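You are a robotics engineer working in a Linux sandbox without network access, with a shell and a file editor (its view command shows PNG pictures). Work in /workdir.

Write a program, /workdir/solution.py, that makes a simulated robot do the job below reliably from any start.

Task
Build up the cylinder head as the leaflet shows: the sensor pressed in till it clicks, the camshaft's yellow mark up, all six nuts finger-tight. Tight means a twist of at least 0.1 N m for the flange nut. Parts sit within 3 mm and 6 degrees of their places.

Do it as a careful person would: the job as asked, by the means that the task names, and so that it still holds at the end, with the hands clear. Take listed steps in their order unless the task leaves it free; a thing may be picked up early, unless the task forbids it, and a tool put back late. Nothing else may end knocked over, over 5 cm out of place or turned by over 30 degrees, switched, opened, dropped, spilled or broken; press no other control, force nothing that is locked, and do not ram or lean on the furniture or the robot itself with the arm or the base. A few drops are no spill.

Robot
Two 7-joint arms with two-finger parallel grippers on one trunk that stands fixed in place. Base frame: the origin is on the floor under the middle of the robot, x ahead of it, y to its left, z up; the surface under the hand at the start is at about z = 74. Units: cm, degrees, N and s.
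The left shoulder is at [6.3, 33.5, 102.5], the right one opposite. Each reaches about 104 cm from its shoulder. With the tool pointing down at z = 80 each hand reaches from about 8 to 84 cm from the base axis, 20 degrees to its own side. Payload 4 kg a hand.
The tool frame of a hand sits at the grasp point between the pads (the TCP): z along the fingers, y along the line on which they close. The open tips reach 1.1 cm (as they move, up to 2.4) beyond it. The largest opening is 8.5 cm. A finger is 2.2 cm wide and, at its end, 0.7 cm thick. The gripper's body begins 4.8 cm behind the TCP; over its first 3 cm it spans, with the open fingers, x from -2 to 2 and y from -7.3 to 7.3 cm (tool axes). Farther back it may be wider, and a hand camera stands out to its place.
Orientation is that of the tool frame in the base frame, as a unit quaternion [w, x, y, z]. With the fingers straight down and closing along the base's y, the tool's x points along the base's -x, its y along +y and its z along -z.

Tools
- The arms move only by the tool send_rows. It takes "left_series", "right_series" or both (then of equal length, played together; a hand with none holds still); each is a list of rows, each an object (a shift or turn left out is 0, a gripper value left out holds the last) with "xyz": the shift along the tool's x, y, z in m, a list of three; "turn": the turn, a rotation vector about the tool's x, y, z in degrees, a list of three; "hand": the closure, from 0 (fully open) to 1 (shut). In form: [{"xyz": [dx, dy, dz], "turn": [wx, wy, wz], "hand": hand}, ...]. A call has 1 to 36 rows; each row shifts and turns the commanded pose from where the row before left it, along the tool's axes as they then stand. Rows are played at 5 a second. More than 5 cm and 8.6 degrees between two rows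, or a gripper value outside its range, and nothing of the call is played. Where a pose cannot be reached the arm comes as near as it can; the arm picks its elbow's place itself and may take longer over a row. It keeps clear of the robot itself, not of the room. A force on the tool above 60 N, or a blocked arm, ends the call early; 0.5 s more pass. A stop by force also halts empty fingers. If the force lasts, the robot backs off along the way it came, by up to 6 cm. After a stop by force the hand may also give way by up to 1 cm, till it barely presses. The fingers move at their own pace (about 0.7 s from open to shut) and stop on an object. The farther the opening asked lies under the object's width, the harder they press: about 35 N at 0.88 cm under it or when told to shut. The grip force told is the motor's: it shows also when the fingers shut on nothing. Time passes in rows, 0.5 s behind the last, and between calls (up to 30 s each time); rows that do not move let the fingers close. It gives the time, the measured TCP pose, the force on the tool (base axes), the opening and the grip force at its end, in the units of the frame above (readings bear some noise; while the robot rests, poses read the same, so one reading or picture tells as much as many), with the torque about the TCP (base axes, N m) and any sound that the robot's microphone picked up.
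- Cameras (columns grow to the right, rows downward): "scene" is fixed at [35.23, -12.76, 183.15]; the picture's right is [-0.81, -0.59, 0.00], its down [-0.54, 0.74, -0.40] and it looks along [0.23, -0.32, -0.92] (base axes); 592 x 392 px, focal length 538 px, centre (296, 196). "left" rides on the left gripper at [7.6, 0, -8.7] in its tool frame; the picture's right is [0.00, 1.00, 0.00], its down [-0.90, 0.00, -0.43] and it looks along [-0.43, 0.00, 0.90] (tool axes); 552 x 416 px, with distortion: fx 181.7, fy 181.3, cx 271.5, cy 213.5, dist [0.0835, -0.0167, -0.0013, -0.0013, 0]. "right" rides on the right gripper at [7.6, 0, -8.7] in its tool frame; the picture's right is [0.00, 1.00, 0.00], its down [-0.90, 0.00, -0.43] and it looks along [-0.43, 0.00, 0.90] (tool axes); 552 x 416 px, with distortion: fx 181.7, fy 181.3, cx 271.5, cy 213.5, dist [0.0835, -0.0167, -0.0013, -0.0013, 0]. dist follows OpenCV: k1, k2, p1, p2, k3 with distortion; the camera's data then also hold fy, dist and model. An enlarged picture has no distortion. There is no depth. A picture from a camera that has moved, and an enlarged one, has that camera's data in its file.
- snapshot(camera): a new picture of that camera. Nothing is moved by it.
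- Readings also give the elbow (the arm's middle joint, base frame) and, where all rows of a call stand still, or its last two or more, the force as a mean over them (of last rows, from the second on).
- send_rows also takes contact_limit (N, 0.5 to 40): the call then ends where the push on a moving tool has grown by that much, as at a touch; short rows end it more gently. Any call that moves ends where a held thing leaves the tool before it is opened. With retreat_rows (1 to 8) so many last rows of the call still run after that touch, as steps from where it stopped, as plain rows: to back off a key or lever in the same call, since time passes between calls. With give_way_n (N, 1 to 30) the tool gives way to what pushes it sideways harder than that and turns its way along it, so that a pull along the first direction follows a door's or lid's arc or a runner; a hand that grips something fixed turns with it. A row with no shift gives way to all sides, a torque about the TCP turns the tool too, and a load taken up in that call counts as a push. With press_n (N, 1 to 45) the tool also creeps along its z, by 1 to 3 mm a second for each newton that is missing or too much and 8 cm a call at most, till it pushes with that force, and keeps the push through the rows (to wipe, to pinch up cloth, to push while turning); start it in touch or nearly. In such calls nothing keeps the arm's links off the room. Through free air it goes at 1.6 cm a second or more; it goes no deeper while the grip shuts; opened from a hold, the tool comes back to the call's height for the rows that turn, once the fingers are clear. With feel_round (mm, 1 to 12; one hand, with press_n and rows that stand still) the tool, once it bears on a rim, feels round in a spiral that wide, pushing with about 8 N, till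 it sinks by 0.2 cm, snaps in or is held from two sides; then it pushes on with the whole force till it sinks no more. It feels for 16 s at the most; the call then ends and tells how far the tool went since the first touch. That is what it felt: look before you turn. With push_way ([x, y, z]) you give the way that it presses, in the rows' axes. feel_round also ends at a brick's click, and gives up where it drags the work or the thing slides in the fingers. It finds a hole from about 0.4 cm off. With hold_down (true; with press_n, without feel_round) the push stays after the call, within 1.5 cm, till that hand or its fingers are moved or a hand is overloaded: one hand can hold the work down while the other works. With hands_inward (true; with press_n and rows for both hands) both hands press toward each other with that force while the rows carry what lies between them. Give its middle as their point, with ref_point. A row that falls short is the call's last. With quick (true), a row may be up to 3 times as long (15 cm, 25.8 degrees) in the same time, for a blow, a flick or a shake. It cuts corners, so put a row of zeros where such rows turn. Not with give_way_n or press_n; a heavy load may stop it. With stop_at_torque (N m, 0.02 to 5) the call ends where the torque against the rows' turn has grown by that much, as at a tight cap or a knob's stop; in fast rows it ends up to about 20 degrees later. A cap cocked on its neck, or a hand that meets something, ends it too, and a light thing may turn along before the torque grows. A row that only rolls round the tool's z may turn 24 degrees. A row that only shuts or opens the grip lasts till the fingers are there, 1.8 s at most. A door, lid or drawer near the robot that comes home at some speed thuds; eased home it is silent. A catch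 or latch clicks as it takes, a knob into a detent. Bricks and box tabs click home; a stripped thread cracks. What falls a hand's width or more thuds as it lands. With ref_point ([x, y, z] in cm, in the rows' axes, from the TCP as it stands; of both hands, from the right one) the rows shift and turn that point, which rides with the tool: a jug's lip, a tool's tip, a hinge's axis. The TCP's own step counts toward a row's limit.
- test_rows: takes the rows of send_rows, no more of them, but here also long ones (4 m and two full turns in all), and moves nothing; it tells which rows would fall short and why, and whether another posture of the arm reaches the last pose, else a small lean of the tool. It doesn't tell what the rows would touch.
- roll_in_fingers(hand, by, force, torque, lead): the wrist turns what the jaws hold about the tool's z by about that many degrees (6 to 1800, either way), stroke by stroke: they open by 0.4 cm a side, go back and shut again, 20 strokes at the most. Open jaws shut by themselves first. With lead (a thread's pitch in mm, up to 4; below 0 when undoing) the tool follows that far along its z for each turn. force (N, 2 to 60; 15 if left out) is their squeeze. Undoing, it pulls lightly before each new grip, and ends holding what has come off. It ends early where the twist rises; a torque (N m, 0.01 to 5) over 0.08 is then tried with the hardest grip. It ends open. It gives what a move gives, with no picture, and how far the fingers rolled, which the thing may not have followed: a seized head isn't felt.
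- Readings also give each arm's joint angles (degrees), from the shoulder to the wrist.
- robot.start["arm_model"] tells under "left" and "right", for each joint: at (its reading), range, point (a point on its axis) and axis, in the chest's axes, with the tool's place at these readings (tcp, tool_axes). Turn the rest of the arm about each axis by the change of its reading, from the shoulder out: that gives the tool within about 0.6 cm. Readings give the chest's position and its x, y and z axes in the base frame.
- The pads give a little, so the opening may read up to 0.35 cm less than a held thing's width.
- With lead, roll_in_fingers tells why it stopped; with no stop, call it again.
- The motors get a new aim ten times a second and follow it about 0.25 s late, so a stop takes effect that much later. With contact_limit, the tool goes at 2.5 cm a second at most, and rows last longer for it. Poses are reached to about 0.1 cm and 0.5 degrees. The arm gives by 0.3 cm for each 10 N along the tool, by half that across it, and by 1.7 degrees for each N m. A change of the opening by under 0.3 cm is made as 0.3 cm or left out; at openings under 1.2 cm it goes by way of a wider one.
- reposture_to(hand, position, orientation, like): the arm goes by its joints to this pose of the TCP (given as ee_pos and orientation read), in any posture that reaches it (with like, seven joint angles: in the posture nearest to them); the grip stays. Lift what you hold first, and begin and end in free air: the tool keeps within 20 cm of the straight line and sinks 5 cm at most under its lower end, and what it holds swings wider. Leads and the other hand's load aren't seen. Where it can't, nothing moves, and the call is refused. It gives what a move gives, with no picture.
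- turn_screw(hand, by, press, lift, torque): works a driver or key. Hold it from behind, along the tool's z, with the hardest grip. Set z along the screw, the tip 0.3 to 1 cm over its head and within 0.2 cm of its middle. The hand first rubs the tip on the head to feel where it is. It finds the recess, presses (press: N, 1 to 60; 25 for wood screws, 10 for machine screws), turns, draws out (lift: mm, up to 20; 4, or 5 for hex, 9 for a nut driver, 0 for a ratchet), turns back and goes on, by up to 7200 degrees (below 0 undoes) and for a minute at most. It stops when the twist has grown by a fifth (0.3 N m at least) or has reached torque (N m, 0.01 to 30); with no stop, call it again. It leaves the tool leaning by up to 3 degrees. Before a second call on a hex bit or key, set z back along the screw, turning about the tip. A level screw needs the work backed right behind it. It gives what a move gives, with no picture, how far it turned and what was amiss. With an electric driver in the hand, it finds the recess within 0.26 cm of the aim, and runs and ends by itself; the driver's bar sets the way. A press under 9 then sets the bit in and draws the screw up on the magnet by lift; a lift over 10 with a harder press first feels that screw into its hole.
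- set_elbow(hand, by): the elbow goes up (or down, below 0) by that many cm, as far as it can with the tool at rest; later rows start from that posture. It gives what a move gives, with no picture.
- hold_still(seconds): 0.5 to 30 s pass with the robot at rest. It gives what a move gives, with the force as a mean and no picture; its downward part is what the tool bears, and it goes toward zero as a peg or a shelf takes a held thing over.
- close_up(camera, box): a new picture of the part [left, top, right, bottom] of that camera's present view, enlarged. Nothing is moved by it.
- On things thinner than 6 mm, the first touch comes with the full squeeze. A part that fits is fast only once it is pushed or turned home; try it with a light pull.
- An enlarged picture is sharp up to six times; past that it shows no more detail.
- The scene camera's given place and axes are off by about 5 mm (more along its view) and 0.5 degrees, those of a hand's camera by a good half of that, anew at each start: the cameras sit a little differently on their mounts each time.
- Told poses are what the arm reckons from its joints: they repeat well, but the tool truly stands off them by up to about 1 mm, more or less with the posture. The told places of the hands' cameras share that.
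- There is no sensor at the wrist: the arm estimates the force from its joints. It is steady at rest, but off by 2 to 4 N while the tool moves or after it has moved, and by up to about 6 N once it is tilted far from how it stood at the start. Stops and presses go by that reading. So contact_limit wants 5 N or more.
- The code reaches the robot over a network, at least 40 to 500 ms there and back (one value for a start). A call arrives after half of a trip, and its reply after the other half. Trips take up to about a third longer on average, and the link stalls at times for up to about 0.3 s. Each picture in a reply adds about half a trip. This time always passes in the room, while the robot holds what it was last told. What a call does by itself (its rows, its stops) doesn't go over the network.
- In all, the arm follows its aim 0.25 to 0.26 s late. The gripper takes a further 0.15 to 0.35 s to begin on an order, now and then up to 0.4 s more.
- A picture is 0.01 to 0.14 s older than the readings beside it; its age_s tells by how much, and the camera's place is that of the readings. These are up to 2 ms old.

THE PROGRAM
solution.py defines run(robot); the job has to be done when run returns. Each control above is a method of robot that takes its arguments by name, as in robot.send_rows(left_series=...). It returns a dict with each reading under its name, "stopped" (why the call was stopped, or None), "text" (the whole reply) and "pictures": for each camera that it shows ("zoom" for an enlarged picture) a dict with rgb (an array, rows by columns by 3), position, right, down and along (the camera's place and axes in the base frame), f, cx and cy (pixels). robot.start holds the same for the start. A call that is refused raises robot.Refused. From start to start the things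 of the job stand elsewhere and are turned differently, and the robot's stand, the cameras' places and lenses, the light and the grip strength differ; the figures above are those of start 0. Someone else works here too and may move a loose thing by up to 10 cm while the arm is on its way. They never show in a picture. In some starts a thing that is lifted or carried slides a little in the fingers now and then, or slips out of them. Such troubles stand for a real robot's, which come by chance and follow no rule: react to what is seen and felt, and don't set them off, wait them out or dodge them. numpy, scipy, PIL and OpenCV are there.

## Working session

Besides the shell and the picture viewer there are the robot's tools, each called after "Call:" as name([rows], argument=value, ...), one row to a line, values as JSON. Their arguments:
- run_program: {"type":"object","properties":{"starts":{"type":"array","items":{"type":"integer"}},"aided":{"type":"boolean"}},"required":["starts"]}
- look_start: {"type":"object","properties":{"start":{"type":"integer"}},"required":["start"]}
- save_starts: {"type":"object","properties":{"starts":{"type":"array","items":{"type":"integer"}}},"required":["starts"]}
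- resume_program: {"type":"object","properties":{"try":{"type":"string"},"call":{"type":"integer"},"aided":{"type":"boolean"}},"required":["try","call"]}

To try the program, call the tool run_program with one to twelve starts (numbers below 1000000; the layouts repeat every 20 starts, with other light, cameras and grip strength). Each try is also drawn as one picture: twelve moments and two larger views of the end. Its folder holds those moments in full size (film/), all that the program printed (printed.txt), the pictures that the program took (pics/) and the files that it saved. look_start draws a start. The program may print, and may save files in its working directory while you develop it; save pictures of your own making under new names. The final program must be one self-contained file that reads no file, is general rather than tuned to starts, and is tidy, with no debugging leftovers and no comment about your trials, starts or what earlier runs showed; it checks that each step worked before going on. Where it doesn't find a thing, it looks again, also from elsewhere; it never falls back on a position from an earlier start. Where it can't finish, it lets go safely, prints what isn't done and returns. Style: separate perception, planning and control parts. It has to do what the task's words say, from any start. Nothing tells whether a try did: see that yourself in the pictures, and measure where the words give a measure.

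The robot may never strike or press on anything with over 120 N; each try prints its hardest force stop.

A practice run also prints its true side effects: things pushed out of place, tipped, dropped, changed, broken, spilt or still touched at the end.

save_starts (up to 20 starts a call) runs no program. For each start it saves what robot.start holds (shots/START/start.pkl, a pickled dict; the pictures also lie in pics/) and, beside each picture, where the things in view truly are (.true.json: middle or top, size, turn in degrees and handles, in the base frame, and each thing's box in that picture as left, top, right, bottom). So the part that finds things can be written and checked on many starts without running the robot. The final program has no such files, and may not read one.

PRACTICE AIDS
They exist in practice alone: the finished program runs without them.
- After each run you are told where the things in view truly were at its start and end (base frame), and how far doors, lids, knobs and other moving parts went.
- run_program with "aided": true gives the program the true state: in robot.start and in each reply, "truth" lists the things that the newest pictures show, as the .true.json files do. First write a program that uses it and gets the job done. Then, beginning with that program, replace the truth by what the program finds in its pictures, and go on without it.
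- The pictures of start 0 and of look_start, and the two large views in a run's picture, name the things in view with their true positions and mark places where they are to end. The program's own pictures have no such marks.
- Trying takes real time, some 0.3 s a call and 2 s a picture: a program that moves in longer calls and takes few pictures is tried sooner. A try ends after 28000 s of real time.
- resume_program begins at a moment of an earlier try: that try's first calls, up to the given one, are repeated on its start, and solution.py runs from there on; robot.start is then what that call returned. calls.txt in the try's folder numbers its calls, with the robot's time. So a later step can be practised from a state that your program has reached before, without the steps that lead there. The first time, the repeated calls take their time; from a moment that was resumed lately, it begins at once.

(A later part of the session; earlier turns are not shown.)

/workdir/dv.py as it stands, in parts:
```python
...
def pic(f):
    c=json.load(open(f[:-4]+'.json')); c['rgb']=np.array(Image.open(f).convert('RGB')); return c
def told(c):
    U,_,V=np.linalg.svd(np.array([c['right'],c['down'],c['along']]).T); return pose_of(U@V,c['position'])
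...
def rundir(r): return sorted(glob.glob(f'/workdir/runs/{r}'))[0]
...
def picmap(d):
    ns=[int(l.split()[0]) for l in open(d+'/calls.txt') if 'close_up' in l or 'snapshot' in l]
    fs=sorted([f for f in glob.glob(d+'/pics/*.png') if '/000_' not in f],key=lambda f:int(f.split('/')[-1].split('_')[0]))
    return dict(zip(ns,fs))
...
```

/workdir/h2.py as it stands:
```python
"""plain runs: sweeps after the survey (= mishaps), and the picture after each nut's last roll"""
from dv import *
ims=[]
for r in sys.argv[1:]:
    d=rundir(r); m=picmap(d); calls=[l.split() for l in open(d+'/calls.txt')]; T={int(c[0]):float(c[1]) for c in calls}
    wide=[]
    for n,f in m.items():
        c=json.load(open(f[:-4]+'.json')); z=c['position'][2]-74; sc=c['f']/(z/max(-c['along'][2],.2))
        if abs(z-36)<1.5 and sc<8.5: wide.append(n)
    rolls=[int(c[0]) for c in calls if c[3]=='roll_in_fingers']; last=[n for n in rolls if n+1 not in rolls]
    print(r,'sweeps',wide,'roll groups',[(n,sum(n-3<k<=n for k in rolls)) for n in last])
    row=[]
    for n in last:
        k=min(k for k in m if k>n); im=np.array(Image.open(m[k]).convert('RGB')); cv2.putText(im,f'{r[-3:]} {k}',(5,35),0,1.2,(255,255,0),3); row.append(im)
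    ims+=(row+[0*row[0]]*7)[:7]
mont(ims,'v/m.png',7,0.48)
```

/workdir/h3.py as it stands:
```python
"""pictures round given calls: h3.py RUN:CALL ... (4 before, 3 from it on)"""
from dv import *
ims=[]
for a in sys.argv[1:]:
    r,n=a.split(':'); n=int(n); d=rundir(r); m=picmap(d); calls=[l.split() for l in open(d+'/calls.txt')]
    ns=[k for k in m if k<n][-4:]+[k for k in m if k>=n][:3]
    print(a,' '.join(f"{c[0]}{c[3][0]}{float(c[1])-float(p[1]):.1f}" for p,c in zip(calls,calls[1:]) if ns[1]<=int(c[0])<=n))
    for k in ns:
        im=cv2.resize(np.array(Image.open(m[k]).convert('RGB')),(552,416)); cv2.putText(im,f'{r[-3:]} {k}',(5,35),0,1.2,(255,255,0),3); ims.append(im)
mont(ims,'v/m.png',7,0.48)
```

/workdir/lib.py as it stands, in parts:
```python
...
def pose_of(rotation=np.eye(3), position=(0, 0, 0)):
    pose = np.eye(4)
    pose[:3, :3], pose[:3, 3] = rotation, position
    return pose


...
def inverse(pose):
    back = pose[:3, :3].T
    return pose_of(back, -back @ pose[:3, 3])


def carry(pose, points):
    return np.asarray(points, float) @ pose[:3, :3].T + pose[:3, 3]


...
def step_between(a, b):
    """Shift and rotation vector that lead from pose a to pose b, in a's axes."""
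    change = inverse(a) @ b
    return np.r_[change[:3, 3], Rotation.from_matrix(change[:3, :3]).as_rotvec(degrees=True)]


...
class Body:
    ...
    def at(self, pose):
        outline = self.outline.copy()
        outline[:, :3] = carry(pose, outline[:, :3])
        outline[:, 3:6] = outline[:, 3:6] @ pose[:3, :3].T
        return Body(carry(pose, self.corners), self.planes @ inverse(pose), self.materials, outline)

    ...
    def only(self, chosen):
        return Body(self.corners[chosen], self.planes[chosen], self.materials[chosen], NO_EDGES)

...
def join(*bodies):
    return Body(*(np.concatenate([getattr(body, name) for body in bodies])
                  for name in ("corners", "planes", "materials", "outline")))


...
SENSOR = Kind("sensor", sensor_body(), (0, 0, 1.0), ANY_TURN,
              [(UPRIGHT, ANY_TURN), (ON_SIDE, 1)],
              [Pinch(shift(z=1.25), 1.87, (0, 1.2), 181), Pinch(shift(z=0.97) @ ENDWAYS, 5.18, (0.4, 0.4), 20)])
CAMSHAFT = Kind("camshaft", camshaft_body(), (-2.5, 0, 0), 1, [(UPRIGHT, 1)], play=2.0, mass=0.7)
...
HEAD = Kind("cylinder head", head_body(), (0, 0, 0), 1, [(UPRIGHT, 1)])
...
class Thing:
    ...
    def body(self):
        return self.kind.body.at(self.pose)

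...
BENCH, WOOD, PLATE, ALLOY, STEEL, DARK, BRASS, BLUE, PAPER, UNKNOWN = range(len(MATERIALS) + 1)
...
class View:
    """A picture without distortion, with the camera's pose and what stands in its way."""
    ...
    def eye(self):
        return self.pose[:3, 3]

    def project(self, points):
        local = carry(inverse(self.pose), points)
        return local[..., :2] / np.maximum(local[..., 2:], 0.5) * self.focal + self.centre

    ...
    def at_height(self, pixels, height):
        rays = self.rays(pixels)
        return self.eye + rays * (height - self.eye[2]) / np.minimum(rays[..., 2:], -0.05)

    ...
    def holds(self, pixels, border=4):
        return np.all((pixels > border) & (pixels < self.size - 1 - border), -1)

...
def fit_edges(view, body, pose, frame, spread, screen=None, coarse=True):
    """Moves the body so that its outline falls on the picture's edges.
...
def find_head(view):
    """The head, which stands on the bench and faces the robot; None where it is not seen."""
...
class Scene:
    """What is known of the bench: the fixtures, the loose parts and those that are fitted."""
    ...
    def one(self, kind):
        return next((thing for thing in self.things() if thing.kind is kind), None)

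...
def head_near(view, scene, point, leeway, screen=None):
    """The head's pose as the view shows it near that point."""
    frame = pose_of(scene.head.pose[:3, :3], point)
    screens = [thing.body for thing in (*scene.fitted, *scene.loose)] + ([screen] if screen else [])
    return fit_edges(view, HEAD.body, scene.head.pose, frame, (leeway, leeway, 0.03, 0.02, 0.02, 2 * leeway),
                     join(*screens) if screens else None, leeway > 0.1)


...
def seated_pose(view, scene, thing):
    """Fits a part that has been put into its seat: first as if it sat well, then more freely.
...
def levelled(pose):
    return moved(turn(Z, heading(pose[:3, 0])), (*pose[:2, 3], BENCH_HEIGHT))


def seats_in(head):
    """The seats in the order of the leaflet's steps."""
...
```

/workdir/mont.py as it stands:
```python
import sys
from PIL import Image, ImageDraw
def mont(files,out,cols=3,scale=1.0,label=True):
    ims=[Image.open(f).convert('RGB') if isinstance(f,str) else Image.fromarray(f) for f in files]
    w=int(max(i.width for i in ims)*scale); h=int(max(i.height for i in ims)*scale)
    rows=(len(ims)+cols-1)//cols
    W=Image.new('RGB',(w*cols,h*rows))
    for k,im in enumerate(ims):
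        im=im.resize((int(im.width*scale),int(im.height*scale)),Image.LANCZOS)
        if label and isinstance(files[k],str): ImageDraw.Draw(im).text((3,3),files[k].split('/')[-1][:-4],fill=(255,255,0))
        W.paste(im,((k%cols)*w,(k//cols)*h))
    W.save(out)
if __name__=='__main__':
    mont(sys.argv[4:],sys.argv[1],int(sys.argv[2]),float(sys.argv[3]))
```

View /workdir/v/m2.png

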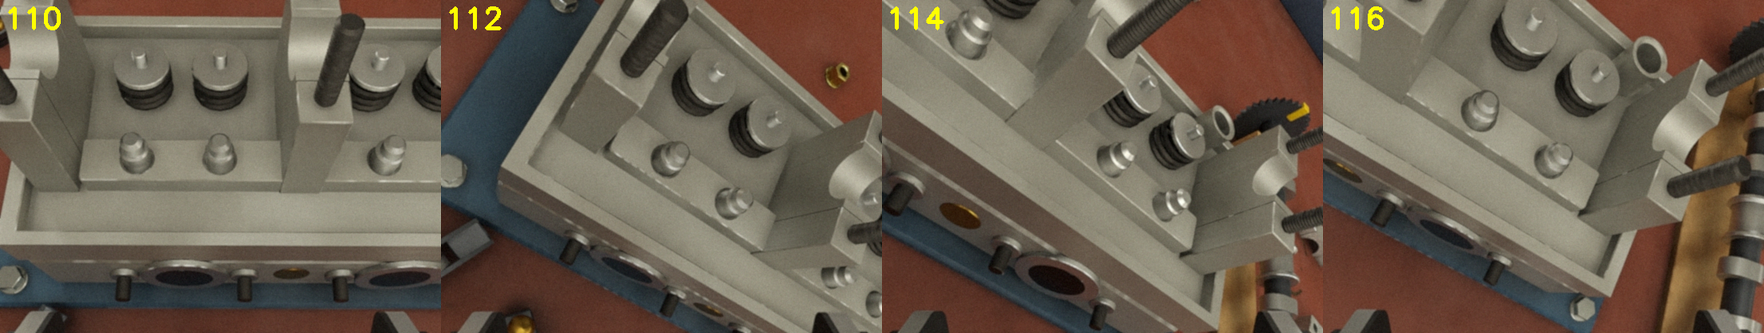

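Call:
run_program(starts=[140,145,146,148,150,151,159])

```text
start 140: the program ran to its end; ended at 1816 s after 449 calls; force stops 0; side effects: none; picture: runs/039_start140/film.png
truly, at the start (base frame, cm): lash adjuster middle [69.2, -46.9, 75.8], turned 1.0 degrees; roller follower middle [76.1, -49.1, 74.9], turned -150.0 degrees; lash adjuster middle [82.7, -29.5, 75.8], turned 74.0 degrees; roller follower middle [83.5, -45.7, 74.9], turned -69.0 degrees; lash adjuster middle [84.9, -20.6, 75.8], turned 0.0 degrees; roller follower middle [88.7, -16.6, 74.9], turned 130.0 degrees; lash adjuster middle [48.5, -33.1, 75.8], turned 163.0 degrees; roller follower middle [41.4, -43.7, 74.9], turned 115.0 degrees; camshaft middle [40.1, -63.4, 78.1], turned 139.0 degrees; bearing cap middle [58.0, -63.4, 74.9], turned 12.0 degrees; bearing cap middle [18.8, -60.7, 74.9], turned -61.0 degrees; bearing cap middle [31.4, -72.6, 74.9], turned 14.0 degrees; flange nut middle [37.9, -72.0, 74.6], turned 128.0 degrees; flange nut middle [28.4, -78.0, 74.6], turned -103.0 degrees; flange nut middle [48.3, -83.0, 74.6], turned -147.0 degrees; flange nut middle [31.6, -46.3, 74.6], turned -125.0 degrees
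truly, at the end (base frame, cm): roller follower middle [59.7, -40.6, 83.1], turned -135.0 degrees; lash adjuster middle [58.2, -39.1, 80.8], turned 124.0 degrees; roller follower middle [57.3, -43.1, 83.1], turned -134.0 degrees; lash adjuster middle [50.8, -46.5, 80.8], turned 34.0 degrees; roller follower middle [49.9, -50.5, 83.1], turned -134.0 degrees; lash adjuster middle [55.8, -41.6, 80.8], turned -152.0 degrees; roller follower middle [52.3, -48.1, 83.1], turned -135.0 degrees; camshaft middle [55.7, -44.7, 85.3], turned -135.0 degrees; bearing cap middle [62.2, -38.2, 86.2], turned 45.0 degrees; bearing cap middle [54.8, -45.6, 86.2], turned 45.0 degrees; bearing cap middle [47.3, -53.0, 86.2], turned 45.0 degrees; flange nut middle [56.5, -47.3, 87.6], turned 164.0 degrees; flange nut middle [49.1, -54.7, 87.6], turned -100.0 degrees; flange nut middle [60.5, -36.5, 87.6], turned -122.0 degrees; flange nut middle [45.7, -51.3, 87.6], turned -160.0 degrees; flange nut middle [63.9, -39.9, 87.6], turned -25.0 degrees
Done: all parts were seen in their places, the sensor is home and the nuts are tight.

start 145: the program ran to its end; ended at 2077 s after 548 calls; force stops 0; side effects: none; picture: runs/039_start145/film.png
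truly, at the start (base frame, cm): lash adjuster middle [51.4, 63.9, 75.8], turned -34.0 degrees; roller follower middle [34.1, 78.0, 74.9], turned 170.0 degrees; lash adjuster middle [35.8, 42.6, 75.8], turned 96.0 degrees; roller follower middle [63.3, 59.0, 74.9], turned 86.0 degrees; lash adjuster middle [64.1, 51.0, 75.8], turned -143.0 degrees; roller follower middle [51.3, 35.8, 74.9], turned 72.0 degrees; lash adjuster middle [24.7, 73.8, 75.8], turned -136.0 degrees; roller follower middle [24.2, 59.7, 75.6], turned -84.0 degrees; camshaft middle [73.2, 29.0, 78.1], turned -135.0 degrees; bearing cap middle [82.1, 2.8, 74.9], turned 114.0 degrees; bearing cap middle [96.4, 26.0, 74.9], turned -154.0 degrees; bearing cap middle [75.0, 45.6, 74.9], turned -47.0 degrees; flange nut middle [57.6, 27.8, 74.6], turned 38.0 degrees; flange nut middle [69.4, 50.6, 74.6], turned -59.0 degrees; flange nut middle [75.9, 20.7, 74.6], turned -128.0 degrees; flange nut middle [72.2, 17.6, 74.6], turned -29.0 degrees
truly, at the end (base frame, cm): lash adjuster middle [57.1, 40.1, 80.8], turned -125.0 degrees; roller follower middle [61.2, 39.2, 83.1], turned -45.0 degrees; lash adjuster middle [52.1, 45.1, 80.8], turned -163.0 degrees; roller follower middle [58.6, 41.7, 83.1], turned -46.0 degrees; lash adjuster middle [59.6, 37.7, 80.8], turned 148.0 degrees; roller follower middle [51.2, 49.1, 83.1], turned -45.0 degrees; lash adjuster middle [49.7, 47.6, 80.8], turned 111.0 degrees; roller follower middle [53.7, 46.7, 83.1], turned -45.0 degrees; camshaft middle [55.3, 45.1, 85.3], turned -45.0 degrees; bearing cap middle [56.2, 44.2, 86.2], turned 135.0 degrees; bearing cap middle [48.7, 51.7, 86.2], turned -45.0 degrees; bearing cap middle [63.7, 36.7, 86.2], turned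 -45.0 degrees; flange nut middle [65.3, 38.5, 87.6], turned 74.0 degrees; flange nut middle [57.9, 45.9, 87.6], turned -46.0 degrees; flange nut middle [47.1, 49.9, 87.6], turned -111.0 degrees; flange nut middle [61.9, 35.1, 87.6], turned -3.0 degrees
Done: all parts were seen in their places, the sensor is home and the nuts are tight.

start 146: the program ran to its end; ended at 1987 s after 483 calls; force stops 0; side effects: none; picture: runs/039_start146/film.png
truly, at the start (base frame, cm): lash adjuster middle [61.1, 30.6, 76.7], turned -9.0 degrees; roller follower middle [53.0, 19.0, 74.9], turned 32.0 degrees; lash adjuster middle [52.8, 11.3, 75.8], turned 10.0 degrees; roller follower middle [54.0, 48.4, 75.4], turned 5.0 degrees; lash adjuster middle [76.3, 43.0, 75.8], turned -56.0 degrees; roller follower middle [63.9, 24.8, 74.7], turned 91.0 degrees; lash adjuster middle [55.6, 8.2, 75.8], turned 116.0 degrees; roller follower middle [82.4, 26.8, 74.9], turned -63.0 degrees; camshaft middle [68.1, -14.6, 78.1], turned -177.0 degrees; bearing cap middle [78.5, -0.2, 74.9], turned 158.0 degrees; bearing cap middle [77.3, -22.8, 74.9], turned -67.0 degrees; bearing cap middle [63.0, -25.5, 74.9], turned -68.0 degrees; flange nut middle [50.8, -7.1, 74.6], turned -39.0 degrees; flange nut middle [66.5, -34.7, 74.6], turned 102.0 degrees; flange nut middle [70.7, -25.4, 74.6], turned -109.0 degrees; flange nut middle [52.7, -40.5, 74.6], turned 111.0 degrees
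truly, at the end (base frame, cm): lash adjuster middle [63.8, 13.5, 80.8], turned -95.0 degrees; roller follower middle [66.0, 3.0, 83.1], turned -90.0 degrees; lash adjuster middle [63.8, -0.5, 80.8], turned 56.0 degrees; roller follower middle [66.0, 13.5, 83.1], turned -89.0 degrees; lash adjuster middle [63.8, 10.0, 80.8], turned -146.0 degrees; roller follower middle [66.0, 10.0, 83.1], turned -90.0 degrees; lash adjuster middle [63.8, 3.0, 80.8], turned 169.0 degrees; roller follower middle [66.0, -0.5, 83.1], turned -90.0 degrees; camshaft middle [66.0, 7.8, 85.3], turned -90.0 degrees; bearing cap middle [66.0, 17.0, 86.2], turned 90.0 degrees; bearing cap middle [66.0, 6.5, 86.2], turned 90.0 degrees; bearing cap middle [65.9, -4.1, 86.2], turned -90.0 degrees; flange nut middle [63.6, 6.5, 87.6], turned 87.0 degrees; flange nut middle [68.4, 6.5, 87.6], turned 139.0 degrees; flange nut middle [68.4, -4.0, 87.6], turned -100.0 degrees; flange nut middle [63.6, -4.0, 87.6], turned 140.0 degrees
Done: all parts were seen in their places, the sensor is home and the nuts are tight.

start 148: the program ran to its end; ended at 2137 s after 494 calls; force stops 0; side effects: none; picture: runs/039_start148/film.png
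truly, at the start (base frame, cm): lash adjuster middle [53.5, -24.1, 75.8], turned 25.0 degrees; roller follower middle [60.0, -27.1, 75.5], turned 176.0 degrees; lash adjuster middle [57.1, -21.6, 75.8], turned -37.0 degrees; roller follower middle [78.2, -4.3, 74.9], turned -128.0 degrees; lash adjuster middle [69.4, -37.9, 75.8], turned 103.0 degrees; roller follower middle [46.7, -28.6, 74.9], turned -49.0 degrees; lash adjuster middle [64.5, -9.5, 75.8], turned -114.0 degrees; roller follower middle [89.5, -29.4, 74.9], turned 90.0 degrees; camshaft middle [37.4, -58.3, 78.1], turned 137.0 degrees; bearing cap middle [18.8, -78.2, 74.9], turned -147.0 degrees; bearing cap middle [37.5, -75.0, 74.9], turned 57.0 degrees; bearing cap middle [53.3, -59.5, 74.9], turned 95.0 degrees; flange nut middle [17.1, -68.1, 74.6], turned -34.0 degrees; flange nut middle [57.7, -52.9, 74.6], turned -78.0 degrees; flange nut middle [21.7, -57.4, 74.6], turned -66.0 degrees; flange nut middle [41.3, -33.7, 74.6], turned 101.0 degrees
truly, at the end (base frame, cm): lash adjuster middle [47.3, -43.0, 80.8], turned 56.0 degrees; roller follower middle [53.7, -39.6, 83.1], turned -135.0 degrees; lash adjuster middle [44.8, -45.5, 80.8], turned 12.0 degrees; roller follower middle [56.2, -37.1, 83.1], turned -135.0 degrees; lash adjuster middle [54.7, -35.6, 80.8], turned 146.0 degrees; roller follower middle [48.8, -44.5, 83.1], turned -136.0 degrees; lash adjuster middle [52.2, -38.1, 80.8], turned -101.0 degrees; roller follower middle [46.3, -46.9, 83.1], turned -135.0 degrees; camshaft middle [52.1, -41.2, 85.3], turned -135.0 degrees; bearing cap middle [43.8, -49.5, 86.2], turned -135.0 degrees; bearing cap middle [51.3, -42.1, 86.2], turned -135.0 degrees; bearing cap middle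 [58.7, -34.7, 86.2], turned -135.0 degrees; flange nut middle [49.6, -40.4, 87.6], turned 34.0 degrees; flange nut middle [57.0, -33.0, 87.6], turned -61.0 degrees; flange nut middle [45.5, -51.2, 87.6], turned -30.0 degrees; flange nut middle [42.1, -47.8, 87.6], turned 20.0 degrees
Done: all parts were seen in their places, the sensor is home and the nuts are tight.

start 150: the program ran to its end; ended at 2110 s after 553 calls; force stops 0; side effects: none; picture: runs/039_start150/film.png
truly, at the start (base frame, cm): lash adjuster middle [77.8, -5.8, 75.8], turned 122.0 degrees; roller follower middle [64.2, -15.0, 75.8], turned 73.0 degrees; lash adjuster middle [48.0, -26.0, 75.8], turned -6.0 degrees; roller follower middle [72.3, -48.0, 74.9], turned -180.0 degrees; lash adjuster middle [51.4, -56.1, 75.8], turned 97.0 degrees; roller follower middle [87.4, -31.6, 74.9], turned 79.0 degrees; lash adjuster middle [81.9, -23.4, 75.8], turned -166.0 degrees; roller follower middle [63.2, -45.2, 74.9], turned 151.0 degrees; camshaft middle [36.0, -59.0, 78.1], turned 122.0 degrees; bearing cap middle [38.9, -37.0, 74.9], turned -45.0 degrees; bearing cap middle [56.9, -59.8, 74.9], turned -91.0 degrees; bearing cap middle [28.1, -73.9, 74.9], turned 148.0 degrees; flange nut middle [15.9, -59.9, 74.6], turned 138.0 degrees; flange nut middle [14.9, -73.0, 74.6], turned -132.0 degrees; flange nut middle [32.9, -42.1, 74.6], turned -170.0 degrees; flange nut middle [28.4, -85.7, 74.6], turned 144.0 degrees
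truly, at the end (base frame, cm): lash adjuster middle [54.7, -35.6, 80.8], turned 153.0 degrees; roller follower middle [48.7, -44.5, 83.1], turned -135.0 degrees; lash adjuster middle [52.2, -38.0, 80.8], turned 32.0 degrees; roller follower middle [56.2, -37.1, 83.1], turned -135.0 degrees; roller follower middle [53.7, -39.6, 83.1], turned -135.0 degrees; lash adjuster middle [47.2, -43.0, 80.8], turned -124.0 degrees; roller follower middle [46.3, -47.0, 83.1], turned -135.0 degrees; camshaft middle [52.2, -41.2, 85.3], turned -135.0 degrees; bearing cap middle [43.9, -49.5, 86.2], turned -136.0 degrees; bearing cap middle [51.3, -42.1, 86.2], turned 45.0 degrees; bearing cap middle [58.7, -34.7, 86.2], turned -135.0 degrees; flange nut middle [60.4, -36.3, 87.6], turned 169.0 degrees; flange nut middle [57.0, -33.0, 87.6], turned -62.0 degrees; flange nut middle [49.6, -40.4, 87.6], turned 154.0 degrees; flange nut middle [53.0, -43.8, 87.6], turned -136.0 degrees; flange nut middle [45.5, -51.2, 87.6], turned -32.0 degrees
Done: all parts were seen in their places, the sensor is home and the nuts are tight.

start 151: the program ran to its end; ended at 2056 s after 492 calls; force stops 0; side effects: none; picture: runs/039_start151/film.png
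truly, at the start (base frame, cm): lash adjuster middle [52.0, 1.0, 75.8], turned 178.0 degrees; roller follower middle [53.8, 15.8, 74.9], turned -10.0 degrees; lash adjuster middle [83.2, 3.5, 75.8], turned 116.0 degrees; roller follower middle [81.9, 18.3, 74.9], turned 89.0 degrees; lash adjuster middle [52.5, 21.6, 75.8], turned -48.0 degrees; roller follower middle [78.9, 44.2, 74.9], turned -128.0 degrees; lash adjuster middle [53.8, 6.8, 75.8], turned -153.0 degrees; roller follower middle [82.3, 9.8, 74.9], turned -126.0 degrees; camshaft middle [66.3, -20.9, 78.1], turned -179.0 degrees; bearing cap middle [74.0, -49.6, 74.9], turned 40.0 degrees; bearing cap middle [59.5, -48.2, 74.9], turned 74.0 degrees; bearing cap middle [56.7, -35.6, 74.9], turned 70.0 degrees; flange nut middle [50.5, -29.9, 74.6], turned 142.0 degrees; flange nut middle [76.3, -28.4, 74.6], turned -37.0 degrees; flange nut middle [86.7, -23.5, 74.6], turned -124.0 degrees; flange nut middle [67.2, -30.1, 74.6], turned -72.0 degrees
truly, at the end (base frame, cm): lash adjuster middle [63.8, -5.5, 80.8], turned -139.0 degrees; roller follower middle [66.0, -5.5, 83.1], turned -91.0 degrees; lash adjuster middle [63.8, 5.0, 80.8], turned 33.0 degrees; roller follower middle [66.0, 5.0, 83.1], turned -90.0 degrees; lash adjuster middle [63.8, -2.0, 80.8], turned -15.0 degrees; roller follower middle [65.9, 8.5, 83.1], turned -90.0 degrees; lash adjuster middle [63.8, 8.5, 80.8], turned -104.0 degrees; roller follower middle [65.9, -2.0, 83.1], turned -89.0 degrees; camshaft middle [66.0, 2.8, 85.3], turned -90.0 degrees; bearing cap middle [66.0, 1.5, 86.2], turned 90.0 degrees; bearing cap middle [66.0, -9.0, 86.2], turned 90.0 degrees; bearing cap middle [66.0, 12.0, 86.2], turned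 90.0 degrees; flange nut middle [68.4, -9.0, 87.6], turned 135.0 degrees; flange nut middle [63.6, 12.0, 87.6], turned -26.0 degrees; flange nut middle [63.6, -9.0, 87.6], turned -39.0 degrees; flange nut middle [68.4, 12.0, 87.6], turned -91.0 degrees
Done: all parts were seen in their places, the sensor is home and the nuts are tight.

start 159: the program ran to its end; ended at 1992 s after 461 calls; force stops 0; side effects: none; picture: runs/039_start159/film.png
truly, at the start (base frame, cm): lash adjuster middle [80.5, 16.7, 75.8], turned 94.0 degrees; roller follower middle [67.4, 8.5, 75.5], turned 157.0 degrees; lash adjuster middle [55.7, 5.9, 75.8], turned -16.0 degrees; roller follower middle [83.3, -4.5, 74.9], turned -43.0 degrees; lash adjuster middle [72.0, 4.7, 76.6], turned -90.0 degrees; roller follower middle [77.6, 23.7, 74.9], turned 51.0 degrees; lash adjuster middle [59.9, 9.5, 74.6], turned 0.0 degrees; roller follower middle [58.3, 35.0, 74.9], turned 91.0 degrees; camshaft middle [70.1, -31.2, 78.1], turned -170.0 degrees; bearing cap middle [72.8, -53.4, 74.9], turned -75.0 degrees; bearing cap middle [80.4, -16.9, 74.9], turned 41.0 degrees; bearing cap middle [74.0, -43.7, 74.9], turned -163.0 degrees; flange nut middle [53.2, -18.5, 74.6], turned 108.0 degrees; flange nut middle [59.9, -45.4, 74.6], turned -80.0 degrees; flange nut middle [54.8, -41.9, 74.6], turned -33.0 degrees; flange nut middle [68.2, -58.8, 74.6], turned -21.0 degrees
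truly, at the end (base frame, cm): lash adjuster middle [63.8, -15.5, 80.8], turned 13.0 degrees; roller follower middle [65.9, -12.0, 83.1], turned -90.0 degrees; lash adjuster middle [63.8, -5.1, 80.8], turned 79.0 degrees; roller follower middle [66.0, -15.5, 83.1], turned -90.0 degrees; lash adjuster middle [63.8, -1.5, 80.8], turned 76.0 degrees; roller follower middle [65.9, -5.0, 83.1], turned -90.0 degrees; lash adjuster middle [63.8, -12.0, 80.8], turned -76.0 degrees; roller follower middle [65.9, -1.5, 83.1], turned -90.0 degrees; camshaft middle [66.0, -7.2, 85.3], turned -90.0 degrees; bearing cap middle [66.0, -19.0, 86.2], turned -89.0 degrees; bearing cap middle [66.0, 2.0, 86.2], turned 90.0 degrees; bearing cap middle [66.0, -8.5, 86.2], turned -90.0 degrees; flange nut middle [63.6, -8.5, 87.6], turned 149.0 degrees; flange nut middle [63.6, -19.0, 87.6], turned -45.0 degrees; flange nut middle [68.4, 2.0, 87.6], turned 19.0 degrees; flange nut middle [63.6, 2.0, 87.6], turned 27.0 degrees
Done: all parts were seen in their places, the sensor is home and the nuts are tight.
```

```bash
cd /workdir && md5sum solution.py && cp solution.py final_v9.py; export OMP_NUM_THREADS=1 OPENBLAS_NUM_THREADS=1; ls runs | tail -8; cat runs/039_*/printed.txt; python3 h2.py $(ls runs | grep ^039_)
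```

```text
e158529d65d357b5ebd7fdcad5186b75  solution.py
038_start158
039_start140
039_start145
039_start146
039_start148
039_start150
039_start151
039_start159
Done: all parts were seen in their places, the sensor is home and the nuts are tight.
Done: all parts were seen in their places, the sensor is home and the nuts are tight.
Done: all parts were seen in their places, the sensor is home and the nuts are tight.
Done: all parts were seen in their places, the sensor is home and the nuts are tight.
Done: all parts were seen in their places, the sensor is home and the nuts are tight.
Done: all parts were seen in their places, the sensor is home and the nuts are tight.
Done: all parts were seen in their places, the sensor is home and the nuts are tight.
039_start140 sweeps [13, 19, 26] roll groups [(320, 3), (345, 3), (370, 3), (395, 3), (420, 3), (445, 3)]
039_start145 sweeps [14, 22, 28, 35, 37, 40, 43, 45, 48, 50, 53, 56, 58, 138, 177, 251, 341] roll groups [(418, 3), (443, 3), (468, 3), (493, 3), (518, 3), (544, 3)]
039_start146 sweeps [12, 18, 26, 317] roll groups [(347, 3), (372, 3), (399, 3), (424, 3), (451, 3), (479, 3)]
039_start148 sweeps [12, 19, 27, 32, 37, 467] roll groups [(355, 3), (380, 3), (405, 3), (430, 3), (455, 3), (490, 3)]
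039_start150 sweeps [13, 19, 26, 33, 39, 46, 52, 143, 197] roll groups [(423, 3), (448, 3), (473, 3), (498, 3), (523, 3), (548, 3)]
039_start151 sweeps [12, 20, 26, 35, 42] roll groups [(346, 3), (371, 3), (396, 3), (423, 3), (452, 3), (487, 3)]
039_start159 sweeps [13, 21, 29, 37, 42, 44] roll groups [(328, 3), (355, 3), (380, 3), (405, 3), (430, 3), (456, 3)]
```

View /workdir/v/m.png

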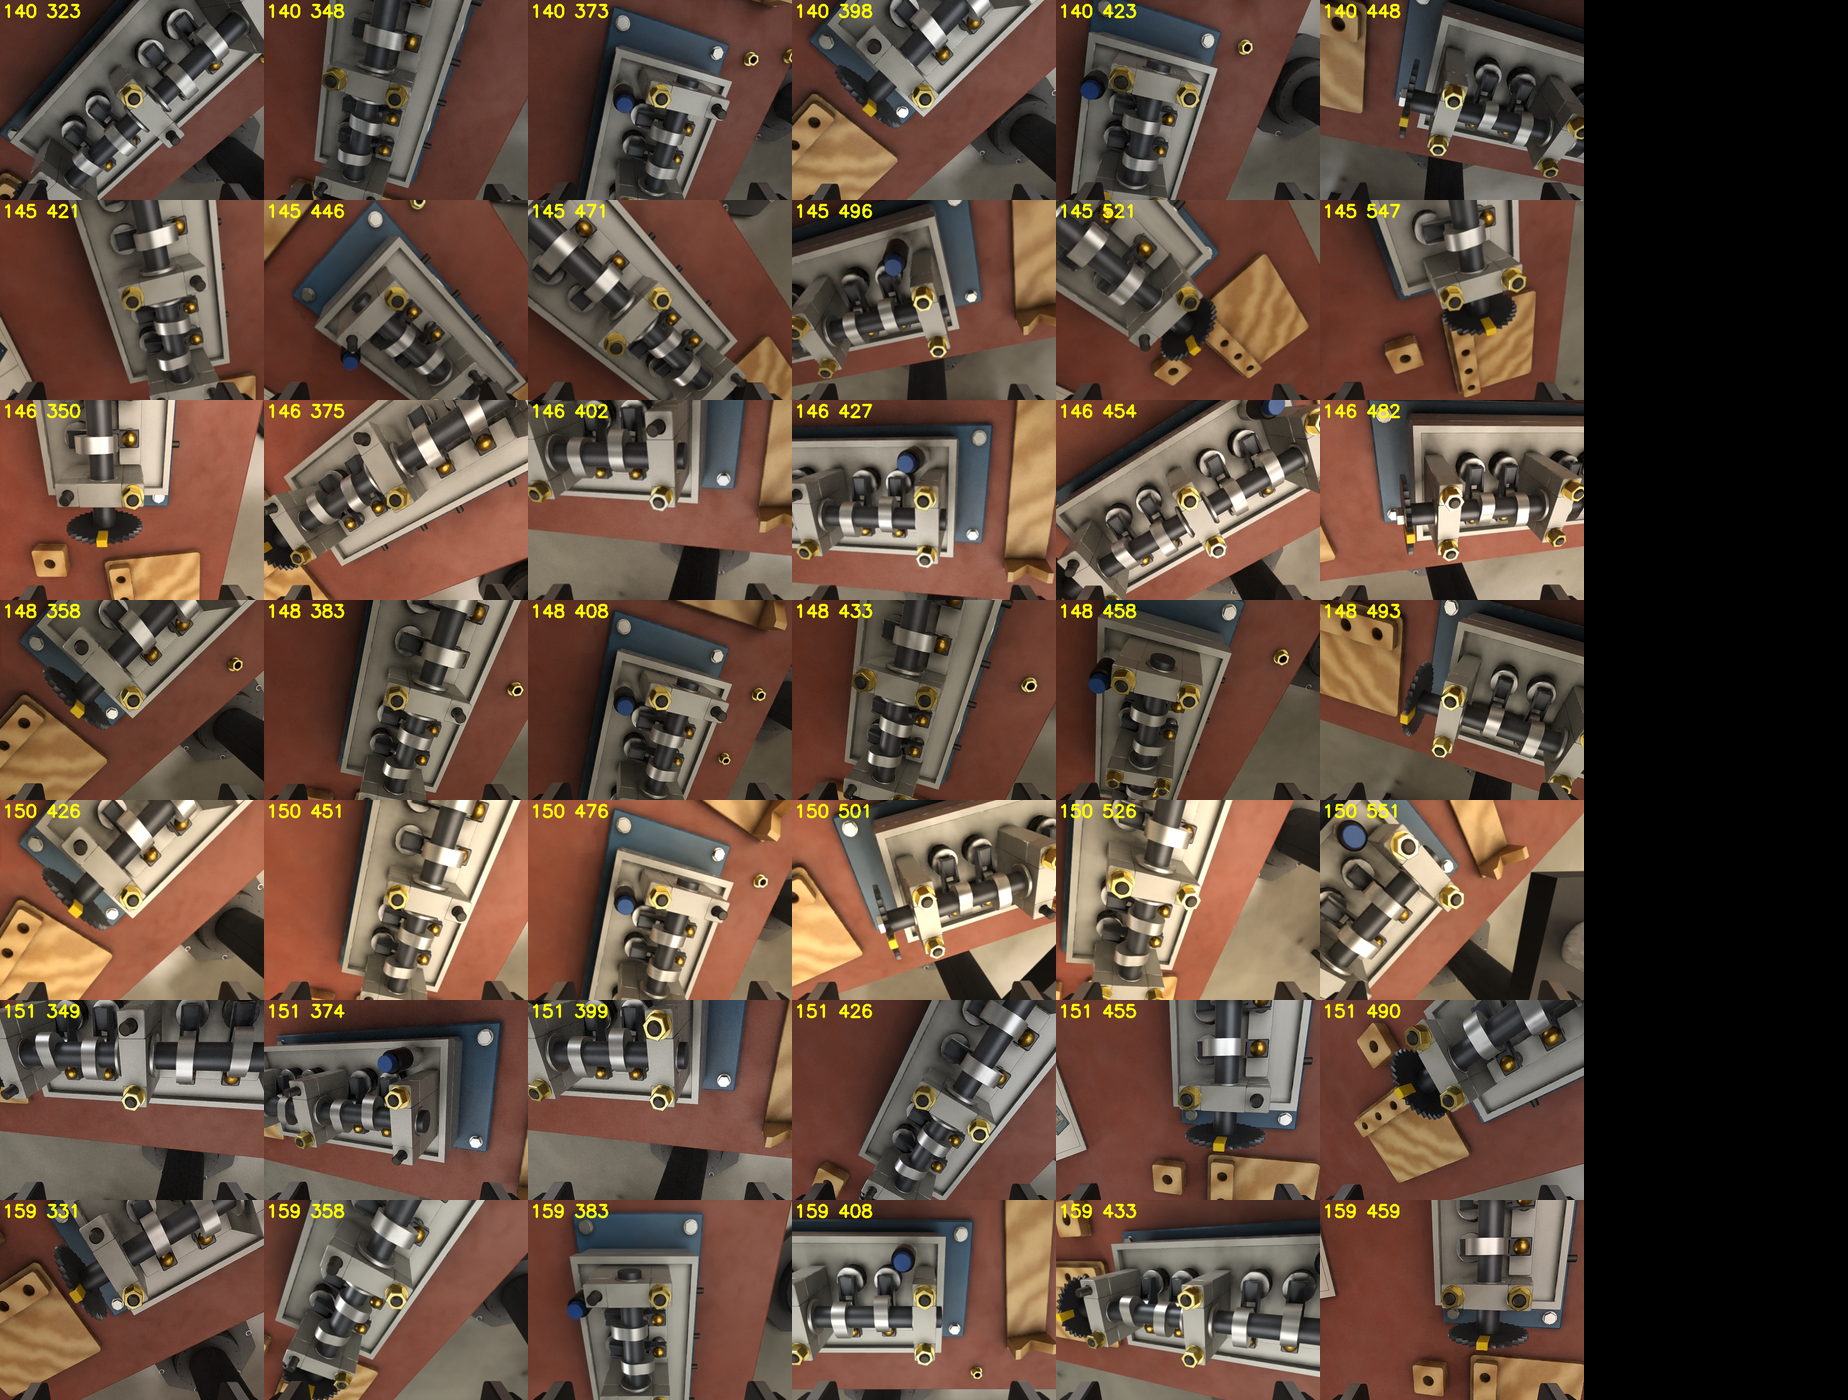

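```bash
cd /workdir && export OMP_NUM_THREADS=1 OPENBLAS_NUM_THREADS=1; python3 h3.py 039_start145:138 039_start145:177 039_start145:251 039_start145:341 039_start146:317 039_start148:467 039_start150:143 039_start150:197
cat > h4.py <<'EOF'
"""plain runs: camshaft roll and sensor offset, measured in the pictures taken after the nuts were turned"""
from dv import *
for r in sys.argv[1:]:
    d=rundir(r); m=picmap(d); calls=[l.split() for l in open(d+'/calls.txt')]
    first=min(int(c[0]) for c in calls if c[3]=='roll_in_fingers')
    snap=[int(c[0]) for c in calls if c[3]=='snapshot'][0]; c=pic(m[snap]); h=find_head(View(c,told(c)))
    if not h: c=pic(d+'/pics/000_scene.png'); h=find_head(View(c,told(c)))
    sc=Scene(Thing(HEAD,levelled(h.pose))); c=pic(m[min(k for k in m if k>snap)]); v=View(c,told(c))
    for lw in (1.5,.7,.2): sc.head=Thing(HEAD,levelled(head_near(v,sc,carry(sc.head.pose,8*Z),lw).pose))
    H0=sc.head.pose; rolls=[]; sens=[]
    for n in [k for k in m if k>first]:
        c=pic(m[n]); v=View(c,told(c)); mid=v.at_height(v.size/2,87)
        if np.linalg.norm(carry(inverse(H0),mid)[:2]*[.3,1])>5 or v.eye[2]<99: continue
        H=H0
        for s in (1,.5,.2):
            parts=[Thing(x.kind,x.pose) for st in seats_in(H) for x in st]
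            f=fit_edges(v,HEAD.body,H,pose_of(H[:3,:3],mid),s*np.array([.4,.4,.4,.4,.4,.6]),join(*(t.body for t in parts))); H=f.pose
        if f.support<.62: continue
        sc.head=Thing(HEAD,H); sc.fixtures=[sc.head]; sc.fitted=[Thing(x.kind,x.pose) for st in seats_in(H) for x in st]
        cam=sc.one(CAMSHAFT); se=sc.one(SENSOR)
        if v.holds(v.project(CAMSHAFT.body.only(CAMSHAFT.body.materials==BRASS).at(cam.pose).points)).all():
            s=seated_pose(v,sc,cam)
            if s.support>.65: rolls.append(round(float(step_between(cam.pose,s.pose)[3]),1))
        if v.holds(v.project(se.skin)).all():
            s=seated_pose(v,sc,se)
            if s.support>.65: sens.append(round(float(step_between(se.pose,s.pose)[2]),2))
    print(r,'roll',rolls[-5:],'sensor dz',sens[-5:],flush=True)
EOF
(timeout 550 python3 h4.py $(ls runs | grep ^038_) > /tmp/a.txt 2>&1 &) ; timeout 550 python3 h4.py $(ls runs | grep ^039_) 2>&1 | tail -12; sleep 3; tail -12 /tmp/a.txt
```

```text
039_start145:138 129c0.2 130s5.3 131c0.2 132s3.4 133c0.2 134s1.8 135s0.9 136s1.3 137s3.4 138c0.2
039_start145:177 164c0.3 165s7.0 166c0.2 167s3.7 168c0.1 169s2.4 170s1.4 171s2.0 172s1.5 173s1.5 174s1.4 175s1.3 176s5.3 177c0.2
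039_start145:251 233c0.2 234s1.7 235s1.4 236s1.6 237s1.3 238s7.0 239c0.2 240s3.3 241c0.2 242s2.3 243s1.6 244s2.0 245s1.3 246s2.3 247s1.5 248s1.2 249s1.4 250s4.7 251c0.2
039_start145:341 328c0.2 329s7.5 330c0.2 331s3.4 332c0.2 333s2.3 334s1.5 335s2.0 336s1.6 337s1.5 338s1.4 339s1.3 340s4.0 341c0.2
039_start146:317 308c0.1 309s3.8 310c0.1 311s4.5 312c0.1 313s1.5 314s0.9 315s1.2 316s3.0 317c0.1
039_start148:467 458c0.5 459s5.5 460c0.5 461s3.7 462c0.4 463s2.1 464s1.2 465s1.6 466s3.4 467c0.5
039_start150:143 129c0.2 130s6.4 131c0.1 132s3.5 133c0.1 134s2.3 135s1.4 136s1.9 137s1.3 138s1.7 139s1.4 140s1.3 141s1.3 142s3.1 143c0.2
039_start150:197 184c0.2 185s13.9 186c0.2 187s12.7 188c0.1 189s2.2 190s1.5 191s1.4 192s1.4 193s1.4 194s1.3 195s1.2 196s3.3 197c0.2
039_start140 roll [0.4, 0.6, 5.6, 1.6] sensor dz [0.05, 0.09, -0.03]
039_start145 roll [-1.6, 0.7, -2.5, -2.8, -1.6] sensor dz [-0.05, -0.04, 0.14, 0.14, 0.13]
039_start146 roll [0.8, 1.9] sensor dz [-0.07, 0.06]
039_start148 roll [0.8, 0.5, 1.4] sensor dz [-0.02, 0.06, 0.05, -0.03, 0.05]
039_start150 roll [-0.8, -1.7, 6.5] sensor dz [0.01, 0.06, -0.03, -0.06, 0.02]
039_start151 roll [0.6, 0.4, 0.9, 0.5] sensor dz [0.01, -0.05, -0.02]
039_start159 roll [0.7, 0.9, 0.8] sensor dz [-0.08, -0.01, -0.02, 0.02]
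038_start144 roll [-5.7, -4.7, -5.2, -5.4] sensor dz [-0.07, 0.0, 0.03, 0.06]
038_start147 roll [-0.2, -0.1, -0.3, 0.2, -0.0] sensor dz [0.07, -0.04, 0.13, 0.08, -0.05]
038_start152 roll [-0.6, -0.1, -0.3, -0.0] sensor dz [-0.01, 0.15, -0.13]
038_start155 roll [-2.4, -2.4, -2.4, -1.9] sensor dz [0.01, -0.03]
038_start157 roll [0.6, 0.4, 1.5, 0.7, 0.8] sensor dz [-0.04, -0.08, -0.06, 0.03, -0.06]
038_start158 roll [0.6, 0.9, 0.6, 1.0] sensor dz [0.08, 0.01]
```

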